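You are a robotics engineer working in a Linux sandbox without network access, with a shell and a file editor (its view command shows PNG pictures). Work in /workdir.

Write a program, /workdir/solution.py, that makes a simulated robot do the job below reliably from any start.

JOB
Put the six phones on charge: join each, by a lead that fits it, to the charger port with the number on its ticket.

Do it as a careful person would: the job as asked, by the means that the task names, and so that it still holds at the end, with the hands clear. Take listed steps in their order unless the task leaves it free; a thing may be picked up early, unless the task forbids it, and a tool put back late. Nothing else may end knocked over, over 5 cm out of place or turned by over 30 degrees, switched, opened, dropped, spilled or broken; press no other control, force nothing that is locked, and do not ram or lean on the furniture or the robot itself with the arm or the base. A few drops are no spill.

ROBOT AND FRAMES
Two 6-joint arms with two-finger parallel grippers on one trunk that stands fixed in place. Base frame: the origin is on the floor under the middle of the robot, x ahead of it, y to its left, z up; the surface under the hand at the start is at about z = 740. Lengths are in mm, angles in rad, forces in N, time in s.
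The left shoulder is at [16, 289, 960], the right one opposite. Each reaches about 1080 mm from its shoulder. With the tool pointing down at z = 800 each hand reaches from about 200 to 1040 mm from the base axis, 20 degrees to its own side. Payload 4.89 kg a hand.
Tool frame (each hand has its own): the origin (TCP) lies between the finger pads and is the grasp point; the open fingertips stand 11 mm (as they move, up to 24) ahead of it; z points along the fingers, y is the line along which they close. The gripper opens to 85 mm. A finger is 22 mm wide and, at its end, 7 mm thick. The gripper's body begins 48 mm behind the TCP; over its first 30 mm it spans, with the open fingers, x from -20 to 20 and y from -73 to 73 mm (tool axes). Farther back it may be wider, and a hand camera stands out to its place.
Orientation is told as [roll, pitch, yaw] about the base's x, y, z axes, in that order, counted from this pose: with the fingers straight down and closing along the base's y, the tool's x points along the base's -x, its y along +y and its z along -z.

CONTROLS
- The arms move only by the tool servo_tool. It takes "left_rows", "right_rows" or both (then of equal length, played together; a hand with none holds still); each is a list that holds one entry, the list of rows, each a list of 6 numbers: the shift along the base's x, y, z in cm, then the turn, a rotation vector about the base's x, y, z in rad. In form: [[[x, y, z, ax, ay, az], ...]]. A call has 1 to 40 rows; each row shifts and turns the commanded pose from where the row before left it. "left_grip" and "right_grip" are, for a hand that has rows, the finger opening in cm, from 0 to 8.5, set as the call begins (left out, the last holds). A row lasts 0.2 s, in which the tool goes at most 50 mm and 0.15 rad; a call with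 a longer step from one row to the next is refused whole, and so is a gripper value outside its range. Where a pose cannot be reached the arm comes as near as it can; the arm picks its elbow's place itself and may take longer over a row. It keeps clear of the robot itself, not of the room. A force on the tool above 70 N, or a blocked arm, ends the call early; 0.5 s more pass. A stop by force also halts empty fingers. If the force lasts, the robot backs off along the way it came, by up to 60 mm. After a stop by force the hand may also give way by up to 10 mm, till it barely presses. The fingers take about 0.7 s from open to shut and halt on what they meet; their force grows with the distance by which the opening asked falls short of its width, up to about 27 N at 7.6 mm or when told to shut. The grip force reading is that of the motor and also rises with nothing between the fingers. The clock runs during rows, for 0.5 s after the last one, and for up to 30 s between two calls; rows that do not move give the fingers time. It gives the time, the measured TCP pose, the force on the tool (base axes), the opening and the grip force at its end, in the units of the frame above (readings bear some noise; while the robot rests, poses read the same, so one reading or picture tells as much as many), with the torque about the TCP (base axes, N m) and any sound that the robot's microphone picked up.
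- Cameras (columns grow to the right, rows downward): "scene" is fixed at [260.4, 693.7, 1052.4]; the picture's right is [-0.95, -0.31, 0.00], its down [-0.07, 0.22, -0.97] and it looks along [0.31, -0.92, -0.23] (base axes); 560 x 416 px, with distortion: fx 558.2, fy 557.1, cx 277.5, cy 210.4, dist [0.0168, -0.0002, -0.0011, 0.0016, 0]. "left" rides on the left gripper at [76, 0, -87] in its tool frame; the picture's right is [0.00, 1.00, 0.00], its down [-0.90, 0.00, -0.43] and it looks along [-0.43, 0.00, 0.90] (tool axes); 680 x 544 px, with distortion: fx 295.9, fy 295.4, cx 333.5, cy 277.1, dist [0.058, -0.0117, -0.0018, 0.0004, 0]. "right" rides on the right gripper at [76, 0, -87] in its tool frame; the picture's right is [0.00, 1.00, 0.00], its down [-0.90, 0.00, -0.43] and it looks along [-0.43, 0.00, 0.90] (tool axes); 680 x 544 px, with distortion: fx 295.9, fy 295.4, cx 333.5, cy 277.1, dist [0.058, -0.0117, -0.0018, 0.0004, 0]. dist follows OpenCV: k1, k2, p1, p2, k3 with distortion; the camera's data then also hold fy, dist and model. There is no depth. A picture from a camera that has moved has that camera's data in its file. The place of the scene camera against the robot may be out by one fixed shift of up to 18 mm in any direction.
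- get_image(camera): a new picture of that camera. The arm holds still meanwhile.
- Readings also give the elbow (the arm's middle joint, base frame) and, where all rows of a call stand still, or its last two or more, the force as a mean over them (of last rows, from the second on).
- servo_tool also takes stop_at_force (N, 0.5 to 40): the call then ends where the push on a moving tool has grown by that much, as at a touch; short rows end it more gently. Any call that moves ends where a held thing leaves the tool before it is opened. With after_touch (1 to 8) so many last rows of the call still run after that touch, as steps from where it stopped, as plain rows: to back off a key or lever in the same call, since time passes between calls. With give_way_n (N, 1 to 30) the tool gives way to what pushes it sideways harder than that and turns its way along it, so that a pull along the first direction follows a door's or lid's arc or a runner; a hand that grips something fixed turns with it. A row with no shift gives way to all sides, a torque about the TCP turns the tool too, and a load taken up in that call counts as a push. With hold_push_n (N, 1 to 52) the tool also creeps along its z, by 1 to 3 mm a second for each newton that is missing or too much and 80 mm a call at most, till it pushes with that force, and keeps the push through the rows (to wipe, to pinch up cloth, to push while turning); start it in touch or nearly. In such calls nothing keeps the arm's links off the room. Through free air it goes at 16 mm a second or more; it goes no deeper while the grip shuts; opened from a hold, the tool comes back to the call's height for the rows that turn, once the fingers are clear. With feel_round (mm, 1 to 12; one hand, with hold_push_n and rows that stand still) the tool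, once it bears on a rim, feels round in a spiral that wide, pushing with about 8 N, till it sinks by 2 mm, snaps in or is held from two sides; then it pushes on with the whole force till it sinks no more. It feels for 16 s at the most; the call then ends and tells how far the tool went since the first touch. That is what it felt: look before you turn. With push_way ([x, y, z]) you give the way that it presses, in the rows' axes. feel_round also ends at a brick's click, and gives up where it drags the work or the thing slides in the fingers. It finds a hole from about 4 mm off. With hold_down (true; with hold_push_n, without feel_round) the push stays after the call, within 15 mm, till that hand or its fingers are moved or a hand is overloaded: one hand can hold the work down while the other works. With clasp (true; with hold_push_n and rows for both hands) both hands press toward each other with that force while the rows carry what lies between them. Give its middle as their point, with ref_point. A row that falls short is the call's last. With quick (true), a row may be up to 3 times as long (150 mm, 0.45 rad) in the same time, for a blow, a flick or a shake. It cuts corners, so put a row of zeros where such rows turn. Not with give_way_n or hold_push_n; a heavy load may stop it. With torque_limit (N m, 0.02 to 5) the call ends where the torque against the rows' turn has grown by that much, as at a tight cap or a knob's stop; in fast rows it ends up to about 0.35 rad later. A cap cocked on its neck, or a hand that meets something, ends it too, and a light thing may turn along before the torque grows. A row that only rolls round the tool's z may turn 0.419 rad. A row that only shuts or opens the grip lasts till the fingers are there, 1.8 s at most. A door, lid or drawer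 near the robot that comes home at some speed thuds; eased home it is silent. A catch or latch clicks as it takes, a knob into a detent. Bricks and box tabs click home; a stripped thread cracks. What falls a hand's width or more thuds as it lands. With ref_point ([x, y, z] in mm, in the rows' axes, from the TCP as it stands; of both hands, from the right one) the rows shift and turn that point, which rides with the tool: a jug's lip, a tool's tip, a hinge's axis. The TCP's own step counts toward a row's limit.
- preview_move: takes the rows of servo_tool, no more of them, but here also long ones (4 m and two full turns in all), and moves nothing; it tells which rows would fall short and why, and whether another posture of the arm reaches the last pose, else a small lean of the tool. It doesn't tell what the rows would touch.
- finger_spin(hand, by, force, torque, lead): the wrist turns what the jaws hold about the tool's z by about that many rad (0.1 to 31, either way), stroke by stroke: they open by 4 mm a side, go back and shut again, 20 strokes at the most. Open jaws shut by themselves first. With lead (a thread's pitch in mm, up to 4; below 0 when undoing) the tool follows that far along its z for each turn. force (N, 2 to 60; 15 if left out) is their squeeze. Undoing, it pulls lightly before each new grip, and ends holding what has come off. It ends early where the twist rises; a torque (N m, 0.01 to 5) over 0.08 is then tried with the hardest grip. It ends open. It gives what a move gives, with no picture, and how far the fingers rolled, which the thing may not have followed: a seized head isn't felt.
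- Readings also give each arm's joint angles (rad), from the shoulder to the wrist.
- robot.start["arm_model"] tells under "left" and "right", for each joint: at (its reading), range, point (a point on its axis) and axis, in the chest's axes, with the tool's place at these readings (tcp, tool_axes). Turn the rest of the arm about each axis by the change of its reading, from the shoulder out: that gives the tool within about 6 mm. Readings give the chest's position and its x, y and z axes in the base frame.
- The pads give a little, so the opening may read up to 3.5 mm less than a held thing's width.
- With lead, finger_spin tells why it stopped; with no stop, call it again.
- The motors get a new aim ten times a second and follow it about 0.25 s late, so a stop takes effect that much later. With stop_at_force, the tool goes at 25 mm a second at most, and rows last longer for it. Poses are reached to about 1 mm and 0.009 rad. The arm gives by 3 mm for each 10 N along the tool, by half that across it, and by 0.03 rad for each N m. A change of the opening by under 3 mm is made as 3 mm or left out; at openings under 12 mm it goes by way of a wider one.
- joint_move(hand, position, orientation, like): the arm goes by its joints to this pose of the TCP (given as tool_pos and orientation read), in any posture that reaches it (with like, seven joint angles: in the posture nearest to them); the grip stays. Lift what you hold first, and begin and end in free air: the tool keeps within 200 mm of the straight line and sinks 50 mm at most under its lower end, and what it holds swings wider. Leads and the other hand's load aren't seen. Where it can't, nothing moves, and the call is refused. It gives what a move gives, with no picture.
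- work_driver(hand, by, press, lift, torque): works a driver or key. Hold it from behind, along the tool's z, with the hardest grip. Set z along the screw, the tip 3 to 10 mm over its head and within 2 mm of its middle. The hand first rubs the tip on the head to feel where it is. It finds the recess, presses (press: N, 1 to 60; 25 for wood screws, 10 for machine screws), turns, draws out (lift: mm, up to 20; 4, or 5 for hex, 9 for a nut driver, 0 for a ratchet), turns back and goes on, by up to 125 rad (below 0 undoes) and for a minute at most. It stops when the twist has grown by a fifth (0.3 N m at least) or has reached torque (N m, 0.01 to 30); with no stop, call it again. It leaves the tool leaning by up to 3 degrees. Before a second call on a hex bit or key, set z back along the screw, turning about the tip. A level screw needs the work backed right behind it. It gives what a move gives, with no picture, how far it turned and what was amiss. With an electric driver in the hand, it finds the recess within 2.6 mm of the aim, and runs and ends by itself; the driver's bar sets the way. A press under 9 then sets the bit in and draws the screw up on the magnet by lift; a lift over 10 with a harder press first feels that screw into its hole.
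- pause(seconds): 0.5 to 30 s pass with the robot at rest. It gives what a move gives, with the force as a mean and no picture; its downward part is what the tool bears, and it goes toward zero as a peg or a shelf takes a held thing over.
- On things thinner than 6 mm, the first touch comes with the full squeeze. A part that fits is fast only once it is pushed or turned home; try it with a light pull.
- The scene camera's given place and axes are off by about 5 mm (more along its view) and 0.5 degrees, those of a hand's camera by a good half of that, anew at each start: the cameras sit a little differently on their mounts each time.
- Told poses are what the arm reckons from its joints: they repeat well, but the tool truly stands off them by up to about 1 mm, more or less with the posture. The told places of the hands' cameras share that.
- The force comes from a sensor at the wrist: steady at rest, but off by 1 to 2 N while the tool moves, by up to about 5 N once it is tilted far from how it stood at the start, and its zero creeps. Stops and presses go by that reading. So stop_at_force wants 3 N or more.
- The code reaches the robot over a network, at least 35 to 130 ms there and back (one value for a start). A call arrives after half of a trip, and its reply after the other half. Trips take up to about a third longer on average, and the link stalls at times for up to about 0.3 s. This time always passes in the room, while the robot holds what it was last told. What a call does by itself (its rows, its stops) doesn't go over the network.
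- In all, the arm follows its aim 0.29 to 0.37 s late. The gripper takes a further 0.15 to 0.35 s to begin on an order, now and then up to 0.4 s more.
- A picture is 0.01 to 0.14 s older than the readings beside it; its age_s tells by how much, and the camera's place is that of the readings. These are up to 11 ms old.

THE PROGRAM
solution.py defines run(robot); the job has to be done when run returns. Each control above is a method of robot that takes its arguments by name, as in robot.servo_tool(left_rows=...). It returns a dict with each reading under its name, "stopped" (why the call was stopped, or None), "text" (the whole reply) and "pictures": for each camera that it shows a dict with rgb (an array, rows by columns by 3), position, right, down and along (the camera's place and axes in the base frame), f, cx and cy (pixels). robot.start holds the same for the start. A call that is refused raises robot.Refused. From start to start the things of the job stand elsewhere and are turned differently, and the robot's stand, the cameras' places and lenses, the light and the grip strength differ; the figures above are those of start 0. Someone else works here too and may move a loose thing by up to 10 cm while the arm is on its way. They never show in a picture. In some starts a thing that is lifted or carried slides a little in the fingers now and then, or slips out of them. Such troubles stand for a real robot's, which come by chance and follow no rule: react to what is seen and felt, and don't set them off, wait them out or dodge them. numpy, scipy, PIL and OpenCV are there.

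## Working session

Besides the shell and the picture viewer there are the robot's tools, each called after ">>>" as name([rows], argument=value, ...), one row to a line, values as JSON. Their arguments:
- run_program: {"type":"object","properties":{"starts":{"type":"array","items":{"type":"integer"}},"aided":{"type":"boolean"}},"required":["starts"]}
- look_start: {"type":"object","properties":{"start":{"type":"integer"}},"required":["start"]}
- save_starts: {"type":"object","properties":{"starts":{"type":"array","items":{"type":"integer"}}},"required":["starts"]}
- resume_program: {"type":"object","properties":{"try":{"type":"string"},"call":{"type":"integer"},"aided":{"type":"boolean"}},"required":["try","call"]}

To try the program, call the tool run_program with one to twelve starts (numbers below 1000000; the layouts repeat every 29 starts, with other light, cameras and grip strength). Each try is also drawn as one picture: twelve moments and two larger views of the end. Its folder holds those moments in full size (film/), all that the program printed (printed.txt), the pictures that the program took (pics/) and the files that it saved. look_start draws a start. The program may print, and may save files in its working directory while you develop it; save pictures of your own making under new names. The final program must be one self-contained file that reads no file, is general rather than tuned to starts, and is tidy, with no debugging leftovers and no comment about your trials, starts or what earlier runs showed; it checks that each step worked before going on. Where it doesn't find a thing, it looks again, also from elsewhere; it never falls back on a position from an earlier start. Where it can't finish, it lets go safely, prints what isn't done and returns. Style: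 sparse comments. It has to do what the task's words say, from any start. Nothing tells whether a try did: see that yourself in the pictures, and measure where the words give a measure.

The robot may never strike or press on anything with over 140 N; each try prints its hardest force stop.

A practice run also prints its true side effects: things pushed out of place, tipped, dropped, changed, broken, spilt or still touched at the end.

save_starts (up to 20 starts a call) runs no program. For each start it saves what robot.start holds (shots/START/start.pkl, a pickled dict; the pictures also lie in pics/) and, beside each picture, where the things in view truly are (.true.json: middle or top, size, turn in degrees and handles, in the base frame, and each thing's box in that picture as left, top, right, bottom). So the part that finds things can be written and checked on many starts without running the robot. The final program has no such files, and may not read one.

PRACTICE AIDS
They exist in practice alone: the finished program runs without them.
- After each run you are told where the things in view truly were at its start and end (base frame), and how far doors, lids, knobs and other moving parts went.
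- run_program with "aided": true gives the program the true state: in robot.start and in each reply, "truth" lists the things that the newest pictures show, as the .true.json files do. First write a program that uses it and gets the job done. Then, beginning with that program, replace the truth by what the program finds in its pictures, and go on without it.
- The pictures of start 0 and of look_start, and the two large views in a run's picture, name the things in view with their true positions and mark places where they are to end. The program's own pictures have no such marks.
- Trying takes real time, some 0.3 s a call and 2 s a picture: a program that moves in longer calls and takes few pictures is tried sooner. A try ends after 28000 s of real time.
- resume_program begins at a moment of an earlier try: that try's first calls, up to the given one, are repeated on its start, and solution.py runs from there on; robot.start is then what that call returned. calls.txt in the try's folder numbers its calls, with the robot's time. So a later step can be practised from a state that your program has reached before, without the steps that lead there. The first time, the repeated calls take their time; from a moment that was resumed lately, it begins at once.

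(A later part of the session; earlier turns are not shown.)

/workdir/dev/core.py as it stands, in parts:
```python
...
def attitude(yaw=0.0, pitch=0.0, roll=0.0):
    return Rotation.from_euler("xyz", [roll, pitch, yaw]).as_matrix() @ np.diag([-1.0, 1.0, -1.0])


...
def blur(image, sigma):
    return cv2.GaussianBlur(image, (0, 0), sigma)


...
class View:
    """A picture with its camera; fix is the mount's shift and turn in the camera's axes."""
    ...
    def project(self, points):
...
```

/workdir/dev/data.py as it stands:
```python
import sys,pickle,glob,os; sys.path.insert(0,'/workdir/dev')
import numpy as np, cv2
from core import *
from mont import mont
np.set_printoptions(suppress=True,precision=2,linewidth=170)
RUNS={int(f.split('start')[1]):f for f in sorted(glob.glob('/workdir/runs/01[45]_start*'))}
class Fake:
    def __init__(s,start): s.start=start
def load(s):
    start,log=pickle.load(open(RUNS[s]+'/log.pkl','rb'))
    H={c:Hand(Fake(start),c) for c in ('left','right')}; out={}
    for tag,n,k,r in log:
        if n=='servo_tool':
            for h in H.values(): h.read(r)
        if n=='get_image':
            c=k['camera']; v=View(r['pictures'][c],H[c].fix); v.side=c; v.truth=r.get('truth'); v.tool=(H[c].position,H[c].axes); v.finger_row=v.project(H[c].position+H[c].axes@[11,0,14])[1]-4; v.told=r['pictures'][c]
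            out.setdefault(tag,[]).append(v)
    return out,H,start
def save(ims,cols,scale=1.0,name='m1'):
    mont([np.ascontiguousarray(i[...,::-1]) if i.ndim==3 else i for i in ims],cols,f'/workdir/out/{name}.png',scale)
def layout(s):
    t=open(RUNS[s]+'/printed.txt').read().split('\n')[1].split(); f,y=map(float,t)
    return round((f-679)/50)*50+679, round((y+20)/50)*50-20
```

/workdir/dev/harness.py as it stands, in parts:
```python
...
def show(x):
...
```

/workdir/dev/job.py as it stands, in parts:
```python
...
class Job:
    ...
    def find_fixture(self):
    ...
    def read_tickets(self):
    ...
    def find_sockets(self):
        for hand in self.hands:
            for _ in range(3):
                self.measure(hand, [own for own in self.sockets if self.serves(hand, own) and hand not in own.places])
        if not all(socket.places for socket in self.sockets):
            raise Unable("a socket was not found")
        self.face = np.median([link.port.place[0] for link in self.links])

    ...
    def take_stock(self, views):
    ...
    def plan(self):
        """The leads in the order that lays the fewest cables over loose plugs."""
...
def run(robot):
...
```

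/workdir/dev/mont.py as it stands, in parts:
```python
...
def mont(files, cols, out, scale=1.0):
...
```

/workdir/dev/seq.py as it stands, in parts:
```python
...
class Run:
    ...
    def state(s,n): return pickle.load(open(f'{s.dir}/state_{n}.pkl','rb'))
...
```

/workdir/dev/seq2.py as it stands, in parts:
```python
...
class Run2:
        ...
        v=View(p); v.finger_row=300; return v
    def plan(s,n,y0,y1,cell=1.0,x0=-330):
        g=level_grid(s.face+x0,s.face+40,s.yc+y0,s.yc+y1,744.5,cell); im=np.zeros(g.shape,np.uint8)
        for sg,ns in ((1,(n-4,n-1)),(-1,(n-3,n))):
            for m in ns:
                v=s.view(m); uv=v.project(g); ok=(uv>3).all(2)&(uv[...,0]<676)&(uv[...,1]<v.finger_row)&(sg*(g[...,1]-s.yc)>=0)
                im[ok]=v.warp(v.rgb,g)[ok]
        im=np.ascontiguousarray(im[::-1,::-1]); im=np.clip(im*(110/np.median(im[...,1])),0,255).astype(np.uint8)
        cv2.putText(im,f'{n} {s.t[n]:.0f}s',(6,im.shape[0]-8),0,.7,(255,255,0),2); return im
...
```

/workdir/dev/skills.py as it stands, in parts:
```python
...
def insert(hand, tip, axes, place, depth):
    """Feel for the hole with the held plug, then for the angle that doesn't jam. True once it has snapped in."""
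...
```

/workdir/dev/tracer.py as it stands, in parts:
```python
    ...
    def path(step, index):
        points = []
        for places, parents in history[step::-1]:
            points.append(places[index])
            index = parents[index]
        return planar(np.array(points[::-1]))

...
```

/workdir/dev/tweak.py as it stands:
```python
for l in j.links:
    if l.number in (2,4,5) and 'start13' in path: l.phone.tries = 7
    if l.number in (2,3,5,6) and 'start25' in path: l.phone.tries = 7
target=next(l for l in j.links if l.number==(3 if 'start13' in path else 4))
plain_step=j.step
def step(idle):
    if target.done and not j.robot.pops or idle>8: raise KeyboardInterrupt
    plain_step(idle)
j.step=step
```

View /workdir/out/m1.png

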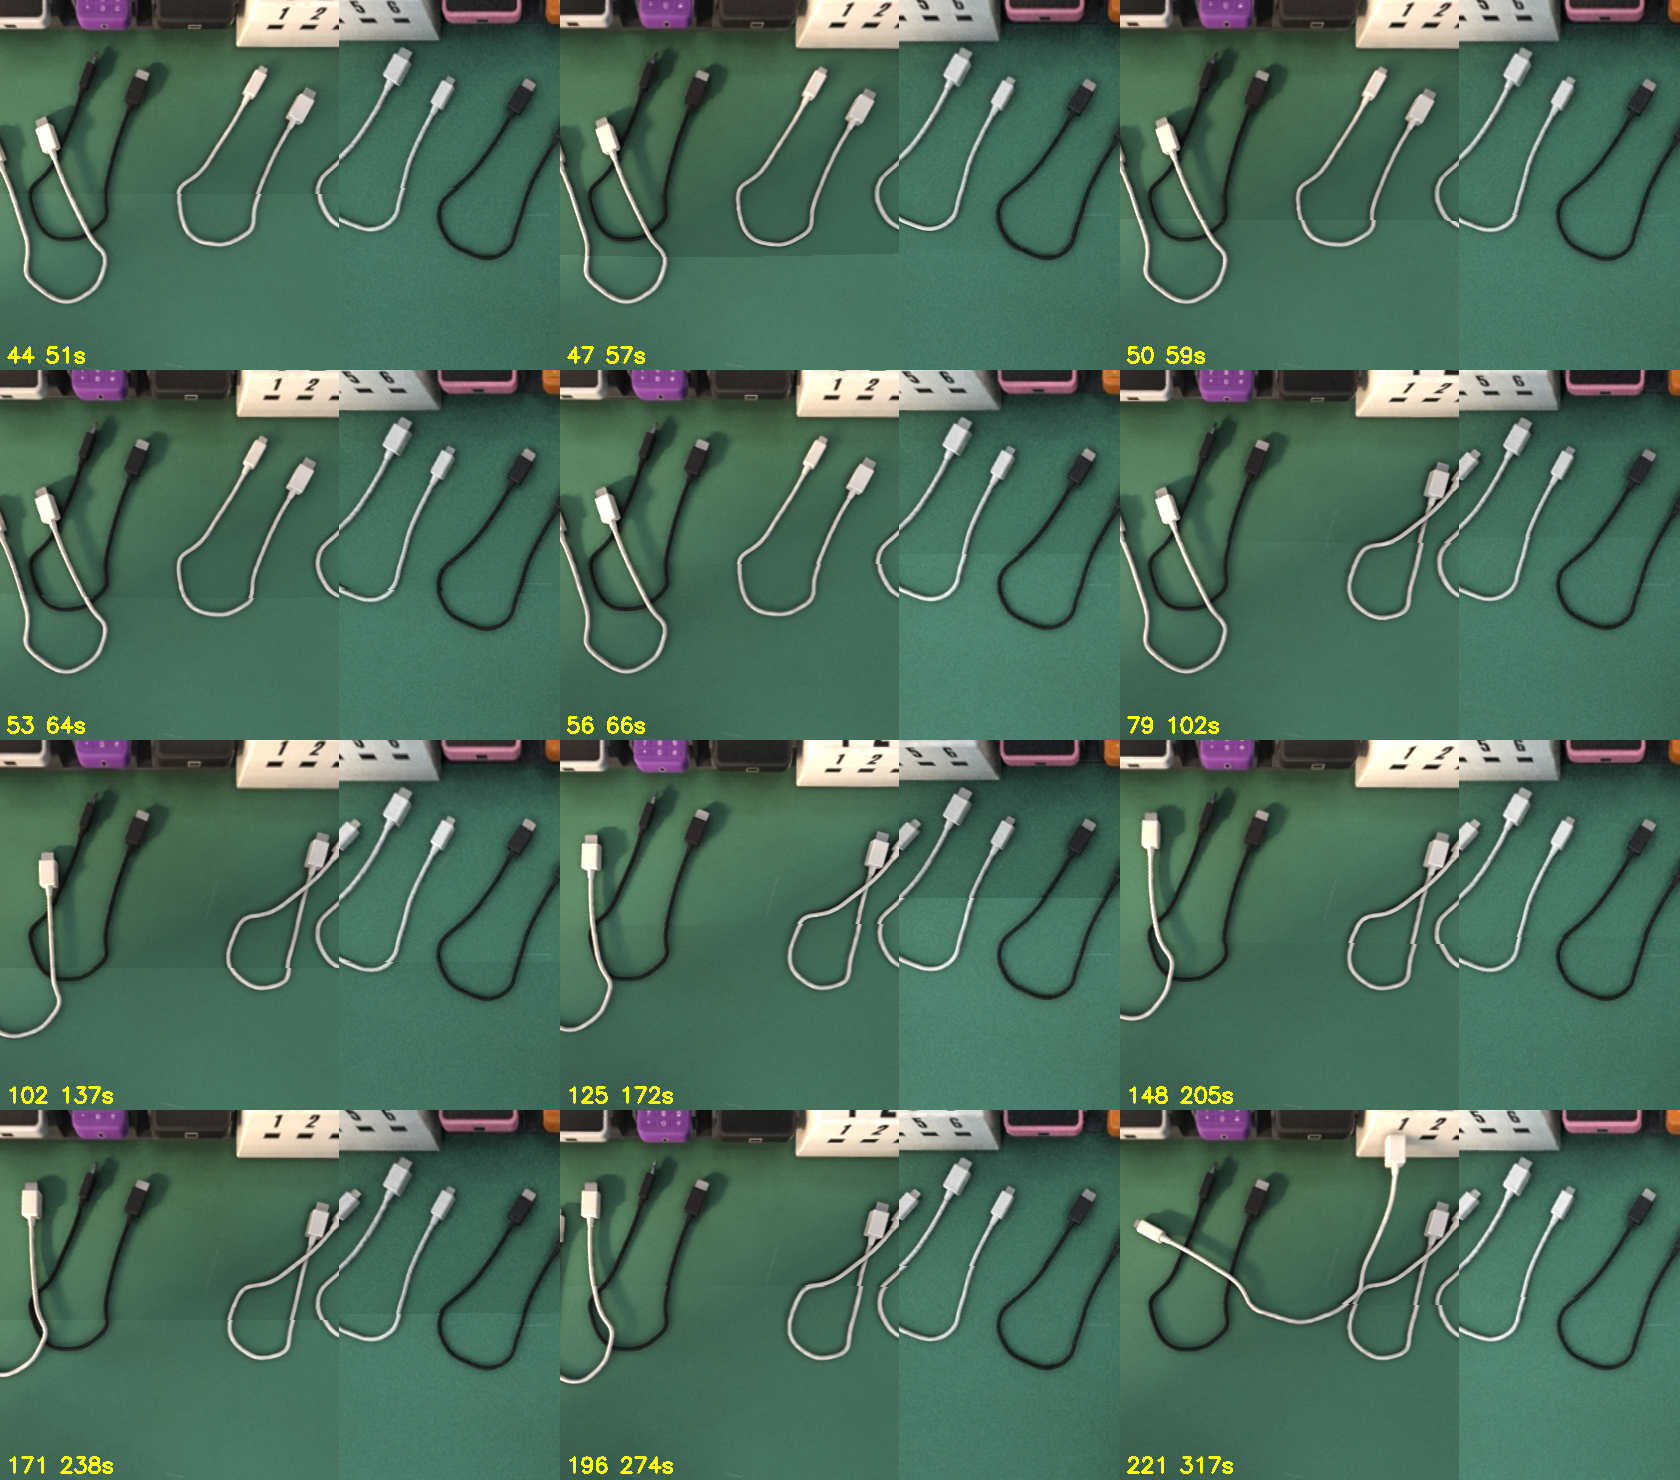

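```bash
cd /workdir/dev; cat t9.py; cat mont.py; cat harness.py | head -80; cat ../runs/038_start2052/pics/000_left.json; ls ../shots | head -50 | tr '\n' ' '
```

```text
from data import *
from data import load as load0
import job, harness, time
from job import *
from harness import show
for s in sorted(RUNS):
    V,H,st=load0(s); face,yc=layout(s); j=Job.__new__(Job); j.hands=j.left,j.right=H['left'],H['right']; j.face,j.middle=face-.7,yc; j.right.wall=yc-520; j.leads=[]; j.finished=[]; j.charts={}; j.links=[]
    for k,y,kind in ((2,315,'flat'),(4,230,'round'),(1,148,'flat'),(3,-148,'flat'),(6,-230,'round'),(5,-315,'flat')):
        l=Link(k,Socket(yc+y,(kind,)),Socket(yc+105-30*k,('wide',))); j.links.append(l)
        for so in l.sockets: so.places={h:np.array([face-.7,so.y,772]) for h in j.hands if j.serves(h,so)}
    j.take_stock({j.left:[V['far'][0],V['near'][0]],j.right:[V['far'][1],V['near'][1]]}); t1=time.time(); out=[]
    job.take=job.glide=job.lay=lambda *a,**k:None; j.put_down=lambda *a:None; j.travel=lambda *a:None; j.centre_on_cable=lambda h,g,c:g
    for it in range(30):
        j.leads=[l for l in j.leads if l.loose_ends]
        for l in j.leads: l.link=None
        q=j.plan()
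        if not q: break
        e=j.first_end(q[0]); ob=j.in_the_way(q,e)
        if ob:
            l,f=ob; p=l.plugs[f]; l.link.sockets[f].shifts+=1; c=j.charts[j.side_of(p.middle)]
            try:
                j.shift(l,f,c); d=l.plugs[f].middle-p.middle; out.append(f"s{l.link.number}{'aw'[f]}({d[0]:.0f},{d[1]:.0f})")
            except Unable as ex: out.append(f"s{l.link.number}{'aw'[f]}FAIL")
        else:
            so=q[0].link.sockets[e]; so.colour=q[0].plugs[e].colour; q[0].plugs[e]=j.seated(so); out.append(f"{q[0].link.number}{'aw'[e]}")
    print(s,' '.join(out),round(time.time()-t1,1))
import sys, cv2, numpy as np
def mont(files, cols, out, scale=1.0):
    ims=[cv2.imread(f) if isinstance(f,str) else f for f in files]
    h=max(i.shape[0] for i in ims); w=max(i.shape[1] for i in ims)
    rows=(len(ims)+cols-1)//cols
    M=np.zeros((rows*h,cols*w,3),np.uint8)
    for k,i in enumerate(ims):
        if i.ndim==2: i=cv2.cvtColor(i,cv2.COLOR_GRAY2BGR)
        M[k//cols*h:k//cols*h+i.shape[0],k%cols*w:k%cols*w+i.shape[1]]=i
    if scale!=1: M=cv2.resize(M,None,fx=scale,fy=scale,interpolation=cv2.INTER_AREA if scale<1 else cv2.INTER_CUBIC)
    cv2.imwrite(out,M)
if __name__=='__main__':
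    mont(sys.argv[4:],int(sys.argv[2]),sys.argv[1],float(sys.argv[3]))
"""Dev only: records every call and the job's decisions."""
import pickle, time, functools, traceback, os, sys
import numpy as np
import job, skills, core
np.set_printoptions(suppress=True, precision=1, linewidth=200)
STATE = {'n': 0}
def note(*a):
    with open('notes.txt', 'a') as f: print(STATE['n'], *a, file=f)
def strip(r):
    r = dict(r)
    if 'pictures' in r: r['pictures'] = {c: {k: v for k, v in p.items() if k != 'rgb'} for c, p in r['pictures'].items()}
    return r
class Rec:
    def __init__(s, robot):
        s.robot = robot; s.start = robot.start; s.Refused = robot.Refused
        s.dump(('start', {}, strip(robot.start)))
    def dump(s, x):
        with open('calls.pkl', 'ab') as f: pickle.dump((STATE['n'],) + x, f)
    def __getattr__(s, n):
        def f(**k):
            if STATE['n'] > 1000: raise KeyboardInterrupt
            r = getattr(s.robot, n)(**k); STATE['n'] += 1; s.dump((n, k, strip(r)))
            if r.get('truth'): STATE['truth'] = r['truth']
            if n == 'servo_tool':
                extra = [l for l in r['text'].split('\n') if not l.startswith(('left_', 'right_', 'time', 'chest'))]
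                if r['stopped'] or 'heard' in r['text'] or 'feel_round' in k or k.get('stop_at_force', 0) > 10:
                    c = 'left' if 'left_rows' in k else 'right'
                    note('   .', c[0], np.array(r[c + '_tool_pos']), 'F', np.array(r[c + '_force']), 'w', r[c + '_gripper_width'], ' | '.join(extra)[:260])
            return r
        return f
def show(x):
    if isinstance(x, job.Plug): return f"<{x.colour[0]}.{x.kind} {x.middle[0]:.1f},{x.middle[1]:.1f} {np.degrees(x.heading):.0f}d{f' up{x.pose[3]:.1f} t{np.degrees(x.tilt):.0f}' if x.pose[3:].any() else ''} s{x.score:.2f}{' IN' if x.socket else ''}>"
    if isinstance(x, job.Socket): return f"[{x.kinds[0]} " + ' '.join(h.side[0] + str(p) for h, p in x.places.items()) + ']'
    if isinstance(x, job.Link): return f"link{x.number}"
    if isinstance(x, job.Lead): return f"lead{x.link.number if x.link else ''}({show(x.plugs[0])}{show(x.plugs[1])} m{x.margin:.0f})"
    if isinstance(x, job.Hand): return x.side
    if isinstance(x, job.Grip): return f"grip({x.centre[:2]} {np.degrees(x.heading):.0f}d w{x.width} p{x.pitch:.2f} l{x.lean})"
    if isinstance(x, (job.Job, job.Chart)): return ''
    if isinstance(x, (list, tuple)): return '(' + ' '.join(map(show, x)) + ')'
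    if isinstance(x, float): return f'{x:.2f}'
    if isinstance(x, np.ndarray) and x.ndim == 2: return ''
    return str(x)
def spy(owner, name, before=False, after=None):
    f = getattr(owner, name)
    @functools.wraps(f)
    def g(*a, **k):
        if before: note(name, '<-', *map(show, a))
        try: r = f(*a, **k)
        except job.Unable as e: note(name, 'UNABLE', e); raise
        if after: after(r, *a)
        else: note(name, '->', show(r))
        return r
    setattr(owner, name, g)
def surveyed(r, j, *a):
    used = [p for l in j.leads for p in l.plugs]
    note('survey', len(j.plugs), 'plugs', 'cpu', round(time.process_time()), 'order', *[f'{l.link.number}:m{l.margin:.0f}' for l in r])
    for lead in r: note('     ', show(lead.link), show(lead))
    if [p for p in j.plugs if p not in used]: note('      spare', show([p for p in j.plugs if p not in used]))
    keep = {k: v for k, v in j.__dict__.items() if k not in ('charts', 'robot', 'step', 'connect_all')}
    robots = [h.robot for h in j.hands]
    for h in j.hands: h.robot = None
    pickle.dump(keep, open(f"state_{STATE['n']}.pkl", 'wb'))
    for h, rb in zip(j.hands, robots): h.robot = rb
def truth_near(p):
    T = [t for t in STATE.get('truth', []) if 'plug' in t['name']]
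    if not T: return ''
    t = min(T, key=lambda t: np.linalg.norm(t['centre'] - p)); return f"TRUE {t['name'][:5]} {t['centre']} {t.get('yaw', 0) + 90:.0f}d t{90 - t.get('tilt', 0)}"
def install():
    spy(job.Job, 'plan', after=surveyed); spy(job.Job, 'clear_away', before=True, after=lambda *a: None)
    spy(job.Job, 'draw_out', before=True, after=lambda *a: None)
    spy(job.Job, 'plug_in', before=True, after=lambda *a: None)
    spy(job.Job, 'measure', after=lambda r, j, h, s: s and note('measure ->', show(r))); spy(job.Job, 'centre_on_cable', after=lambda r, j, h, g, c: note('centre', show(g), '->', show(r))); spy(job.Job, 'shift', after=lambda r, j, lead, end, *a: note('shift ->', show(lead.plugs[end])))
    spy(job.Job, 'close_look', after=lambda r, j, lead, end: note('close', show(lead.plugs[end]), truth_near(lead.plugs[end].middle)))
    spy(job.Job, 'press', after=lambda r, j, s: note('press', show(s), s.colour, r))
    spy(job, 'take', after=lambda r, h, g, *a: note('take', h.side, show(g), '-> table', round(r, 2), 'width', h.opening))
    spy(job, 'insert'); spy(job, 'lay', after=lambda r, h, g: note('lay', show(g)))
    plain = skills.push
    def push(hand, *a):
        if hand.opening < 18 and STATE.get('shot') != STATE.get('takes'): STATE['shot'] = STATE.get('takes'); hand.look()
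        return plain(hand, *a)
{"position": [458.4, 166.1, 1160.9], "right": [-0.0007, 1.0, -0.0015], "down": [0.9024, 0.0012, 0.4311], "along": [0.4311, -0.001, -0.9024], "f": 295.9, "cx": 333.5, "cy": 277.1, "fy": 295.4, "dist": [0.058, -0.0117, -0.0018, 0.0004, 0], "model": "radial", "age_s": 0.02}0 1 10 11 12 13 14 15 16 17 18 19 2 20 21 22 23 24 25 26 27 28 29 3 30 31 4 5 6 7 8 9 
```

>>> save_starts(starts=[2052])

```text
shots/2052: start.pkl, pics/000_scene.true.json, pics/000_right.true.json, pics/000_left.true.json
```

```bash
cd /workdir/dev; cat > replay2.py <<'EOF'
"""offline replay of the opening stage of an unlogged run"""
import sys,glob,os,json,pickle; sys.path.insert(0,'/workdir/dev')
import numpy as np, cv2
import job
from job import *
from harness import show
from mont import mont
from seq2 import Run2
class Fake:
    class Refused(Exception): pass
    def __init__(s,run):
        s.R=Run2(run,0,0); s.n=0
        s.start=pickle.load(open(f"/workdir/shots/{run.split('start')[1]}/start.pkl",'rb')); s.state={k:v for k,v in s.start.items() if k!='pictures'}
    def pic(s,n):
        p=json.load(open(s.R.files[n][:-4]+'.json')); p['rgb']=cv2.imread(s.R.files[n])[...,::-1].copy(); return p
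    def servo_tool(s,**k):
        s.n+=1
        for h in s.job.hands:
            s.state[h.side+'_tool_pos']=list(h.aim); s.state[h.side+'_orientation']=list(Rotation.from_matrix(h.aim_axes@np.diag([-1.,1,-1])).as_euler('xyz'))
        return dict(s.state,stopped=None,text='')
    def get_image(s,camera):
        s.n+=1; assert camera in s.R.files[s.n],(s.n,camera)
        return dict(s.state,stopped=None,text='',pictures={camera:s.pic(s.n)})
def opening(run):
    F=Fake(run); j=Job(F); F.job=j; j.find_fixture(); j.read_tickets(); j.find_sockets(); return F,j
def stock(F,j,n):
    F.n=n-6; views={h:[] for h in j.hands}
    for h,ns in ((j.left,(n-1,n-4)),(j.right,(n,n-3))):
        for m in ns:
            v=View(F.pic(m),h.fix); v.finger_row=h.row; views[h].append(v)
    j.take_stock(views)
def rows(j):
    for h in j.hands:
        p=j.robot.start['pictures'][h.side]; st=j.robot.start
        pos=np.array(st[h.side+'_tool_pos']); ax=attitude(*st[h.side+'_orientation'][::-1])
        h.row=View(p,h.fix).project(pos+ax@[11,0,27-85/6.5])[1]-4
def chartpic(c):
    im=np.zeros(c.seen.shape+(3,),np.float32)+[0,90,0]
    im=im*(1-c.cover[...,None])+c.white[...,None]*255
    im[~c.seen]=[80,0,0]
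    return np.ascontiguousarray(np.clip(im,0,255).astype(np.uint8)[::-1,::-1])
if __name__=='__main__':
    F,j=opening(sys.argv[1]); rows(j); print(F.n,j.face,j.middle,[h.fix for h in j.hands])
    for l in j.links: print(l.number,show(l.phone),show(l.port))
    ims=[]
    for n in map(int,sys.argv[2:]):
        stock(F,j,n); print(n)
        for p in j.plugs: print('  ',show(p))
        for l in j.plan(): print(show(l))
        ims+=[chartpic(j.charts[h]) for h in j.hands]
    mont(ims,2,'/workdir/out/m1.png',0.8)
EOF
python replay2.py 038_start2052 44 50 56
```

```text
38 878.7663744570372 -119.0 [array([-0.1,  3.6,  1.8,  0. , -0. ,  0. ]), array([-1.8, -1.5, -1.6,  0. , -0. ,  0. ])]
2 [flat l[878.7 196.4 772. ]] [wide l[879.1 -73.8 771.9] r[878.6 -74.8 772.3]]
4 [round l[878.8 111.2 771.8]] [wide l[ 879. -134.  772.] r[ 878.3 -134.8  772.4]]
1 [flat l[878.6  29.1 772. ]] [wide l[878.9 -43.9 771.9]]
3 [flat r[ 878.3 -267.7  772.4]] [wide l[ 879.1 -103.9  772. ] r[ 878.5 -104.9  772.3]]
6 [round r[ 878.5 -349.9  772.2]] [wide r[ 878.6 -194.7  772.3]]
5 [flat r[ 878.4 -434.8  772.3]] [wide r[ 878.7 -164.7  772.1]]
44
   <w.flat 772.8,225.4 23d s0.83>
   <w.wide 784.4,171.7 19d s0.75>
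   <b.round 847.2,132.7 -20d s0.75>
   <w.flat 840.1,-35.1 -29d s0.74>
   <b.round 789.7,-346.2 -31d s0.71>
   <b.wide 831.9,83.8 -21d s0.70>
   <b.wide 817.4,-302.1 -30d s0.60>
   <w.wide 815.4,-80.6 -29d s0.51>
lead6(<b.round 789.7,-346.2 -31d s0.71><b.wide 817.4,-302.1 -30d s0.60> m40)
lead5(<w.flat 837.1,-35.4 -32d s0.00><w.wide 815.4,-80.6 -29d s0.51> m0)
lead3(<w.flat 840.1,-35.1 -29d s0.74><w.wide 814.5,-77.6 -26d s0.00> m0)
lead1(<w.flat 773.9,225.1 22d s0.00><w.wide 784.4,171.7 19d s0.75> m0)
lead4(<b.round 847.2,132.7 -20d s0.75><b.wide 831.9,83.8 -21d s0.70> m40)
lead2(<w.flat 772.8,225.4 23d s0.83><w.wide 784.5,171.7 19d s0.00> m0)
50
   <w.flat 772.3,225.7 21d s0.92>
   <w.wide 783.9,171.8 18d s0.91>
   <b.round 789.2,-346.4 -31d s0.88>
   <w.flat 839.1,-34.4 -29d s0.87>
   <b.wide 831.5,84.0 -21d s0.83>
   <b.wide 817.0,-302.4 -31d s0.80>
   <b.round 847.4,132.7 -20d s0.79>
   <w.wide 814.3,-80.0 -29d s0.64>
lead6(<b.round 789.2,-346.4 -31d s0.88><b.wide 817.0,-302.4 -31d s0.80> m40)
lead5(<w.flat 837.3,-35.6 -32d s0.00><w.wide 814.3,-80.0 -29d s0.64> m0)
lead3(<w.flat 839.1,-34.4 -29d s0.87><w.wide 813.7,-77.7 -26d s0.00> m0)
lead1(<w.flat 772.3,225.7 21d s0.92><w.wide 783.8,173.8 24d s0.00> m0)
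lead4(<b.round 847.4,132.7 -20d s0.79><b.wide 831.5,84.0 -21d s0.83> m40)
lead2(<w.flat 772.5,225.6 21d s0.00><w.wide 783.9,171.8 18d s0.91> m0)
56
   <w.flat 772.7,225.4 21d s0.97>
   <w.flat 840.0,-34.8 -29d s0.90>
   <b.round 790.0,-346.4 -31d s0.86>
   <w.wide 784.3,171.8 18d s0.86>
   <b.round 847.5,133.1 -18d s0.83>
   <b.wide 831.6,84.0 -21d s0.79>
   <b.wide 817.0,-302.2 -29d s0.73>
   <w.wide 815.1,-80.2 -29d s0.60>
lead6(<b.round 790.0,-346.4 -31d s0.86><b.wide 817.0,-302.2 -29d s0.73> m40)
lead5(<w.flat 840.0,-34.8 -29d s0.90><w.wide 813.7,-80.9 -32d s0.00> m0)
lead3(<w.flat 838.0,-34.7 -31d s0.00><w.wide 815.1,-80.2 -29d s0.60> m0)
lead1(<w.flat 772.7,223.5 21d s0.00><w.wide 784.3,171.8 18d s0.86> m0)
lead4(<b.round 847.5,133.1 -18d s0.83><b.wide 831.6,84.0 -21d s0.79> m40)
lead2(<w.flat 772.7,225.4 21d s0.97><w.wide 782.2,175.5 24d s0.00> m0)
```

View /workdir/out/m1.png

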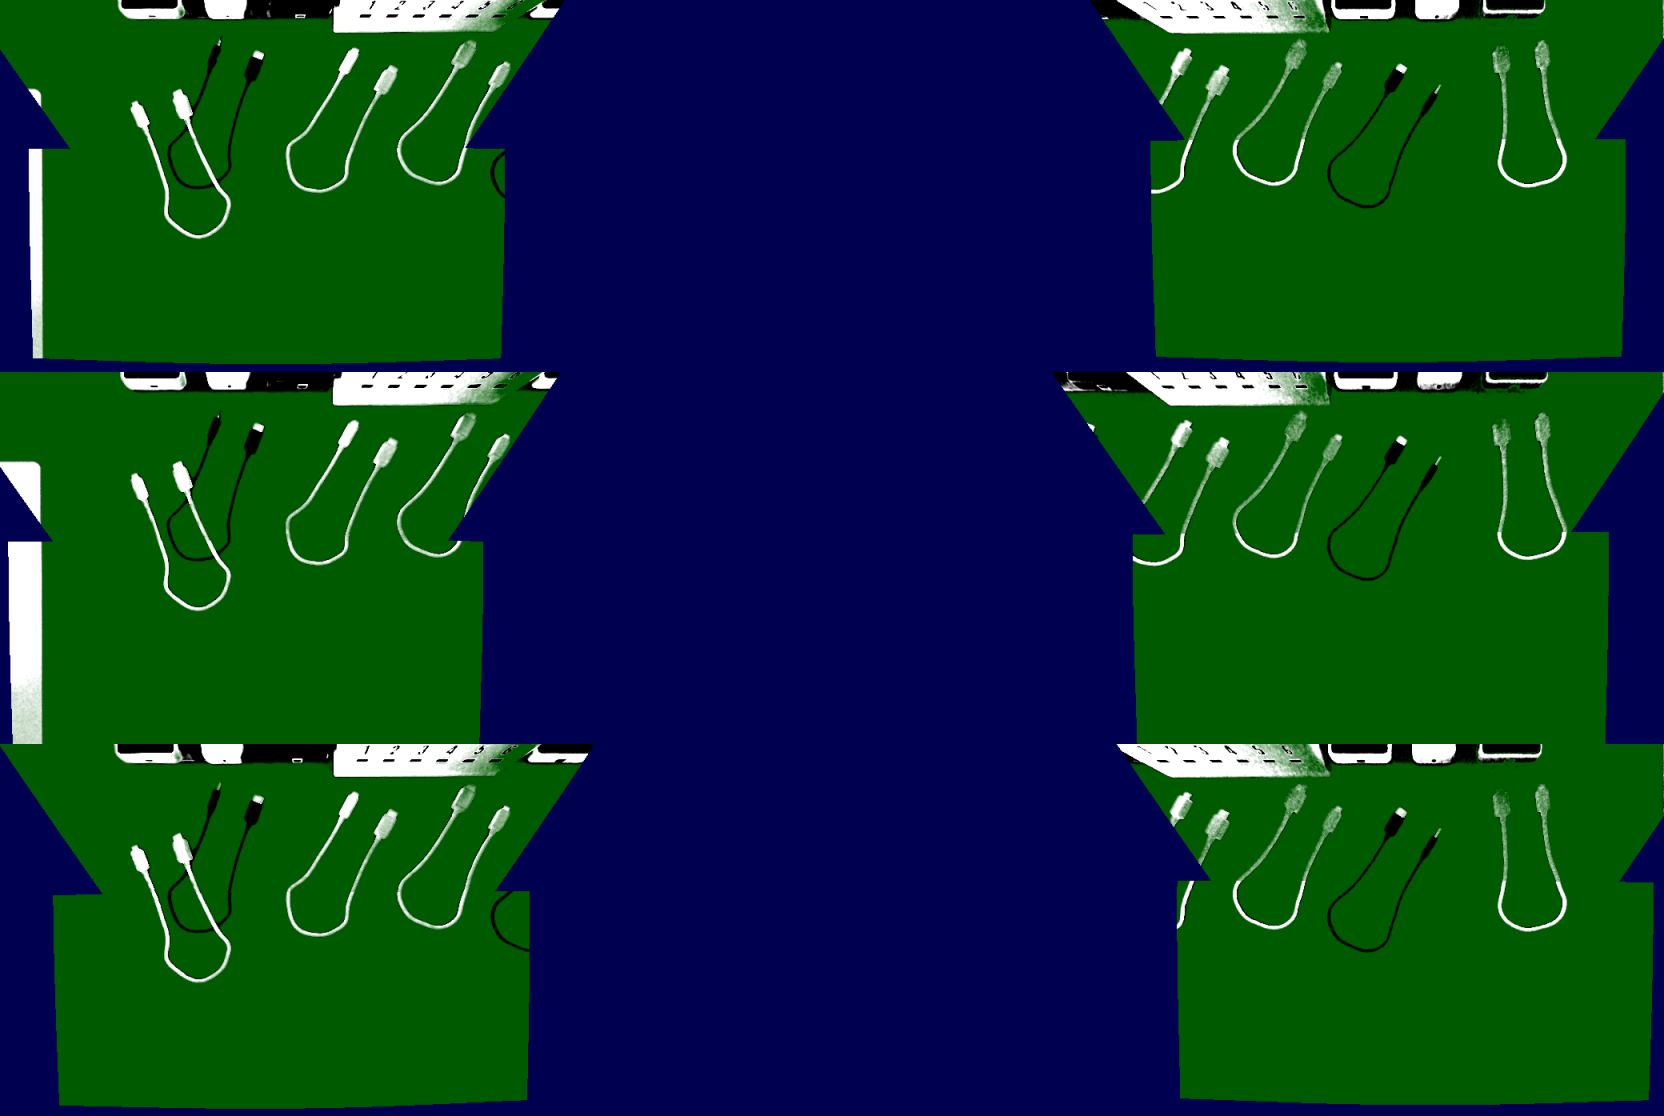

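```bash
cd /workdir/dev; cat > t20.py <<'EOF'
from replay2 import *
F=Fake('038_start2052')
ims=[]
for n in (40,41,43,44):
    p=F.pic(n); v=View(p); ims.append(np.ascontiguousarray(p['rgb'][...,::-1]))
    px=p['rgb'][::3,::3].reshape(-1,3).astype(float); print(n,'pale',px[px.min(1)>=np.percentile(px.min(1),98)].mean(0))
    for x,y in ((770,225),(782,171),(838,-35),(814,-81),(847,-179),(821,-224),(840,-480),(840,-430)):
        u=v.project([x,y,748]); m=v.project([x-5,y-22,740])
        if (u>3).all() and u[0]<676 and u[1]<330:
            g=cv2.blur(p['rgb'].astype(np.float32),(3,3)); h=cv2.blur(p['rgb'].astype(np.float32),(7,7))
            a,b=g[int(u[1]),int(u[0])],h[int(m[1]),int(np.clip(m[0],0,679))]; print('   ',x,y,a,b,np.round(a/b*100))
mont(ims,2,'/workdir/out/m2.png',1.0)
EOF
python t20.py; sed -i 's/def plan(s,n,y0,y1,cell=1.0,x0=-330)/def plan(s,n,y0,y1,cell=1.0,x0=-480)/' seq2.py; python seq2.py 038_start2052 879 -120 -200 220 96 98 99 100 101 102 103 104 106 107 110 111 >/dev/null
```

```text
40 pale [236.  215.7 198.2]
    770 225 [216.2 196.2 177.6] [49.1 77.4 59.7] [440. 253. 298.]
    782 171 [239.9 217.  196.7] [39.9 65.3 53.5] [601. 332. 368.]
    838 -35 [192.8 179.  167.4] [57.1 88.  68.3] [338. 203. 245.]
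    814 -81 [176.4 169.1 164.8] [45.4 74.7 60.7] [388. 226. 272.]
    847 -179 [160.3 156.4 155.2] [39.8 66.8 55.8] [402. 234. 278.]
    821 -224 [163.1 159.9 158.1] [46.7 78.8 65.5] [349. 203. 241.]
41 pale [242.  227.9 213. ]
    838 -35 [204.4 196.1 186.6] [59.2 95.  75.4] [345. 207. 247.]
    814 -81 [181.1 179.8 176.6] [49.5 83.8 69.3] [366. 215. 255.]
    847 -179 [167.4 168.1 166. ] [45.3 77.1 65.2] [369. 218. 255.]
    821 -224 [171.4 172.7 171.7] [50.7 88.1 73.3] [338. 196. 234.]
    840 -480 [128.6 131.1 127.1] [32.7 57.8 47.1] [393. 227. 270.]
    840 -430 [136.3 139.6 138.9] [31.4 55.6 47. ] [434. 251. 295.]
43 pale [194.  183.5 170.8]
44 pale [152.5 154.6 151.5]
```

View /workdir/out/m2.png

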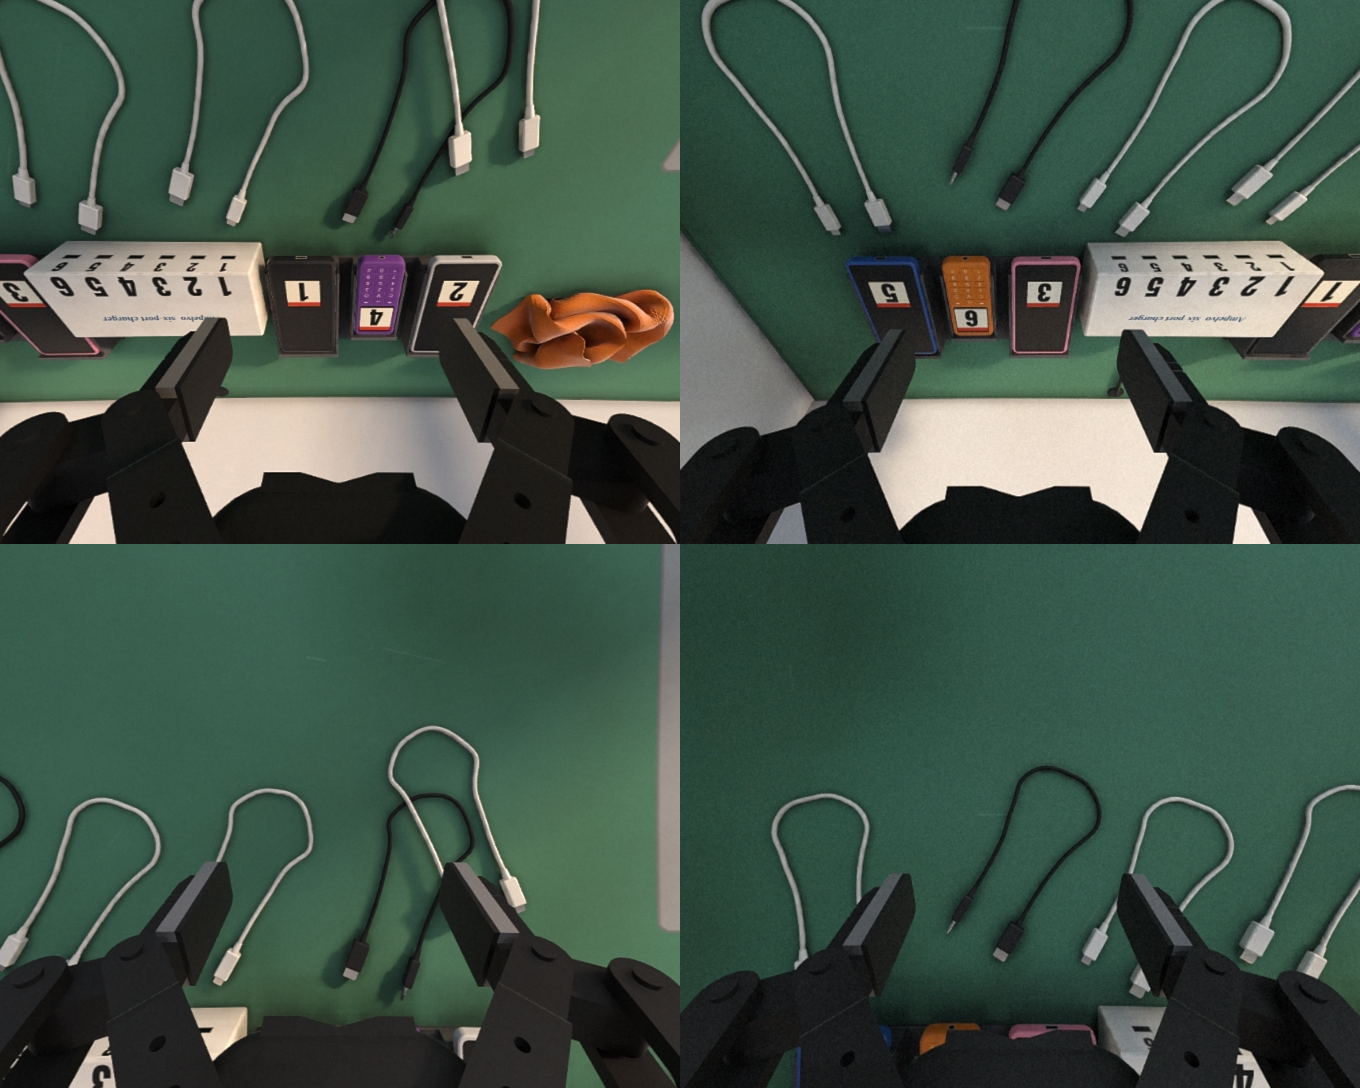

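View /workdir/out/m1.png

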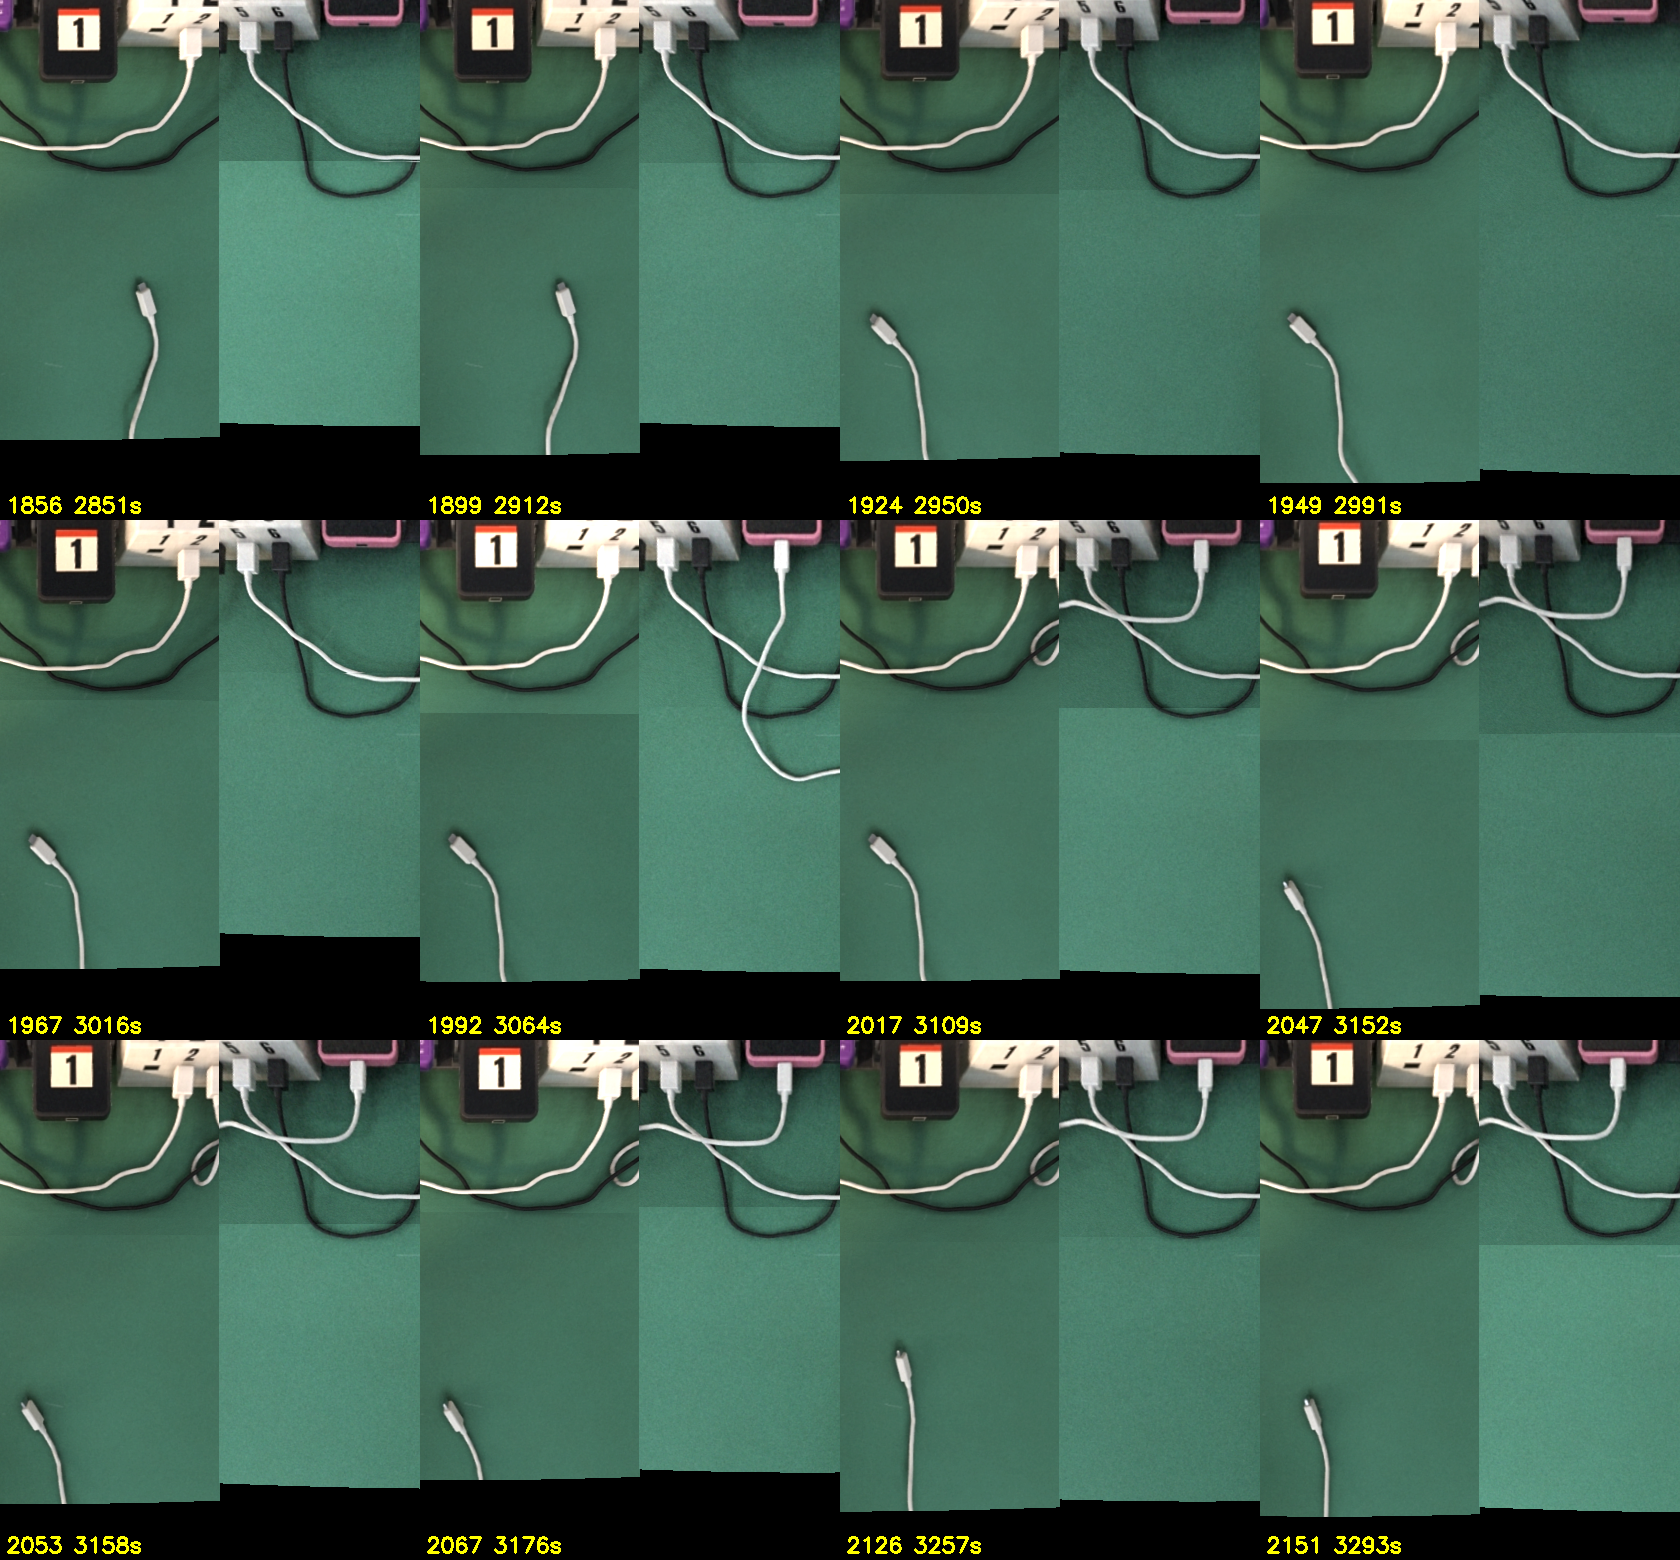

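```bash
cd /workdir/dev; python seq2.py 038_start2052 879 -120 -200 220 80 81 82 83 85 86 87 88 89 91 93 95 >/dev/null; ls; ls ../runs | tr '\n' ' ' | tail -c 1500
```

```text
__pycache__
base.py
base2.py
brief.sh
build.py
cam.py
chart.py
cl.py
collect.py
core.py
data.py
drift.py
drift2.py
drift3.py
exp1.py
exp2.py
exp3.py
exp4.py
fixture.py
harness.py
ins.py
ins2.py
job.py
job_v1.py
job_v2.py
job_v3.py
mont.py
notes.sh
pads.py
pads2.py
replay2.py
resume.txt
seq.py
seq2.py
skills.py
skills_v1.py
skills_v2.py
skills_v3.py
slide.py
solution_033.py
solution_035.py
solution_036.py
stub.py
stub_resume.py
sub.py
sumry.py
t1.py
t10.py
t11.py
t12.py
t13.py
t14.py
t15.py
t16.py
t2.py
t20.py
t3.py
t4.py
t5.py
t6.py
t7.py
t8.py
t9.py
tr.py
tracer.py
tweak.py
v1.py
z1.py
z2.py
art140 021_start24 021_start27 021_start53 021_start56 021_start82 021_start85 022_start22 022_start24 022_start27 022_start53 022_start56 022_start85 023_start1 023_start10 023_start13 023_start2 023_start21 023_start25 023_start4 023_start5 023_start50 023_start54 023_start6 023_start8 024_start13 025_start13 026_start13 027_start13 028_start13 029_start13 030_start13 031_start25 032_start145 032_start153 032_start154 032_start156 032_start158 032_start162 032_start164 032_start166 032_start167 032_start170 032_start171 032_start173 033_start1005 033_start1011 033_start986 033_start987 033_start988 033_start989 033_start990 033_start991 033_start992 033_start993 033_start995 033_start999 034_start112 034_start141 034_start170 034_start199 034_start228 034_start25 034_start257 034_start286 034_start315 034_start344 034_start54 034_start83 035_start348 035_start352 035_start354 035_start357 035_start358 035_start359 035_start361 035_start365 035_start373 035_start374 035_start376 035_start402 036_start407 036_start411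 036_start414 036_start416 036_start418 036_start424 036_start425 036_start426 036_start427 036_start428 036_start429 036_start430 037_start2030 037_start2032 037_start2033 037_start2034 037_start2036 037_start2037 037_start2039 037_start2040 037_start2041 037_start2043 037_start2049 037_start2055 038_start2031 038_start2035 038_start2038 038_start2042 038_start2044 038_start2045 038_start2046 038_start2047 038_start2048 038_start2050 038_start2051 038_start2052 
```

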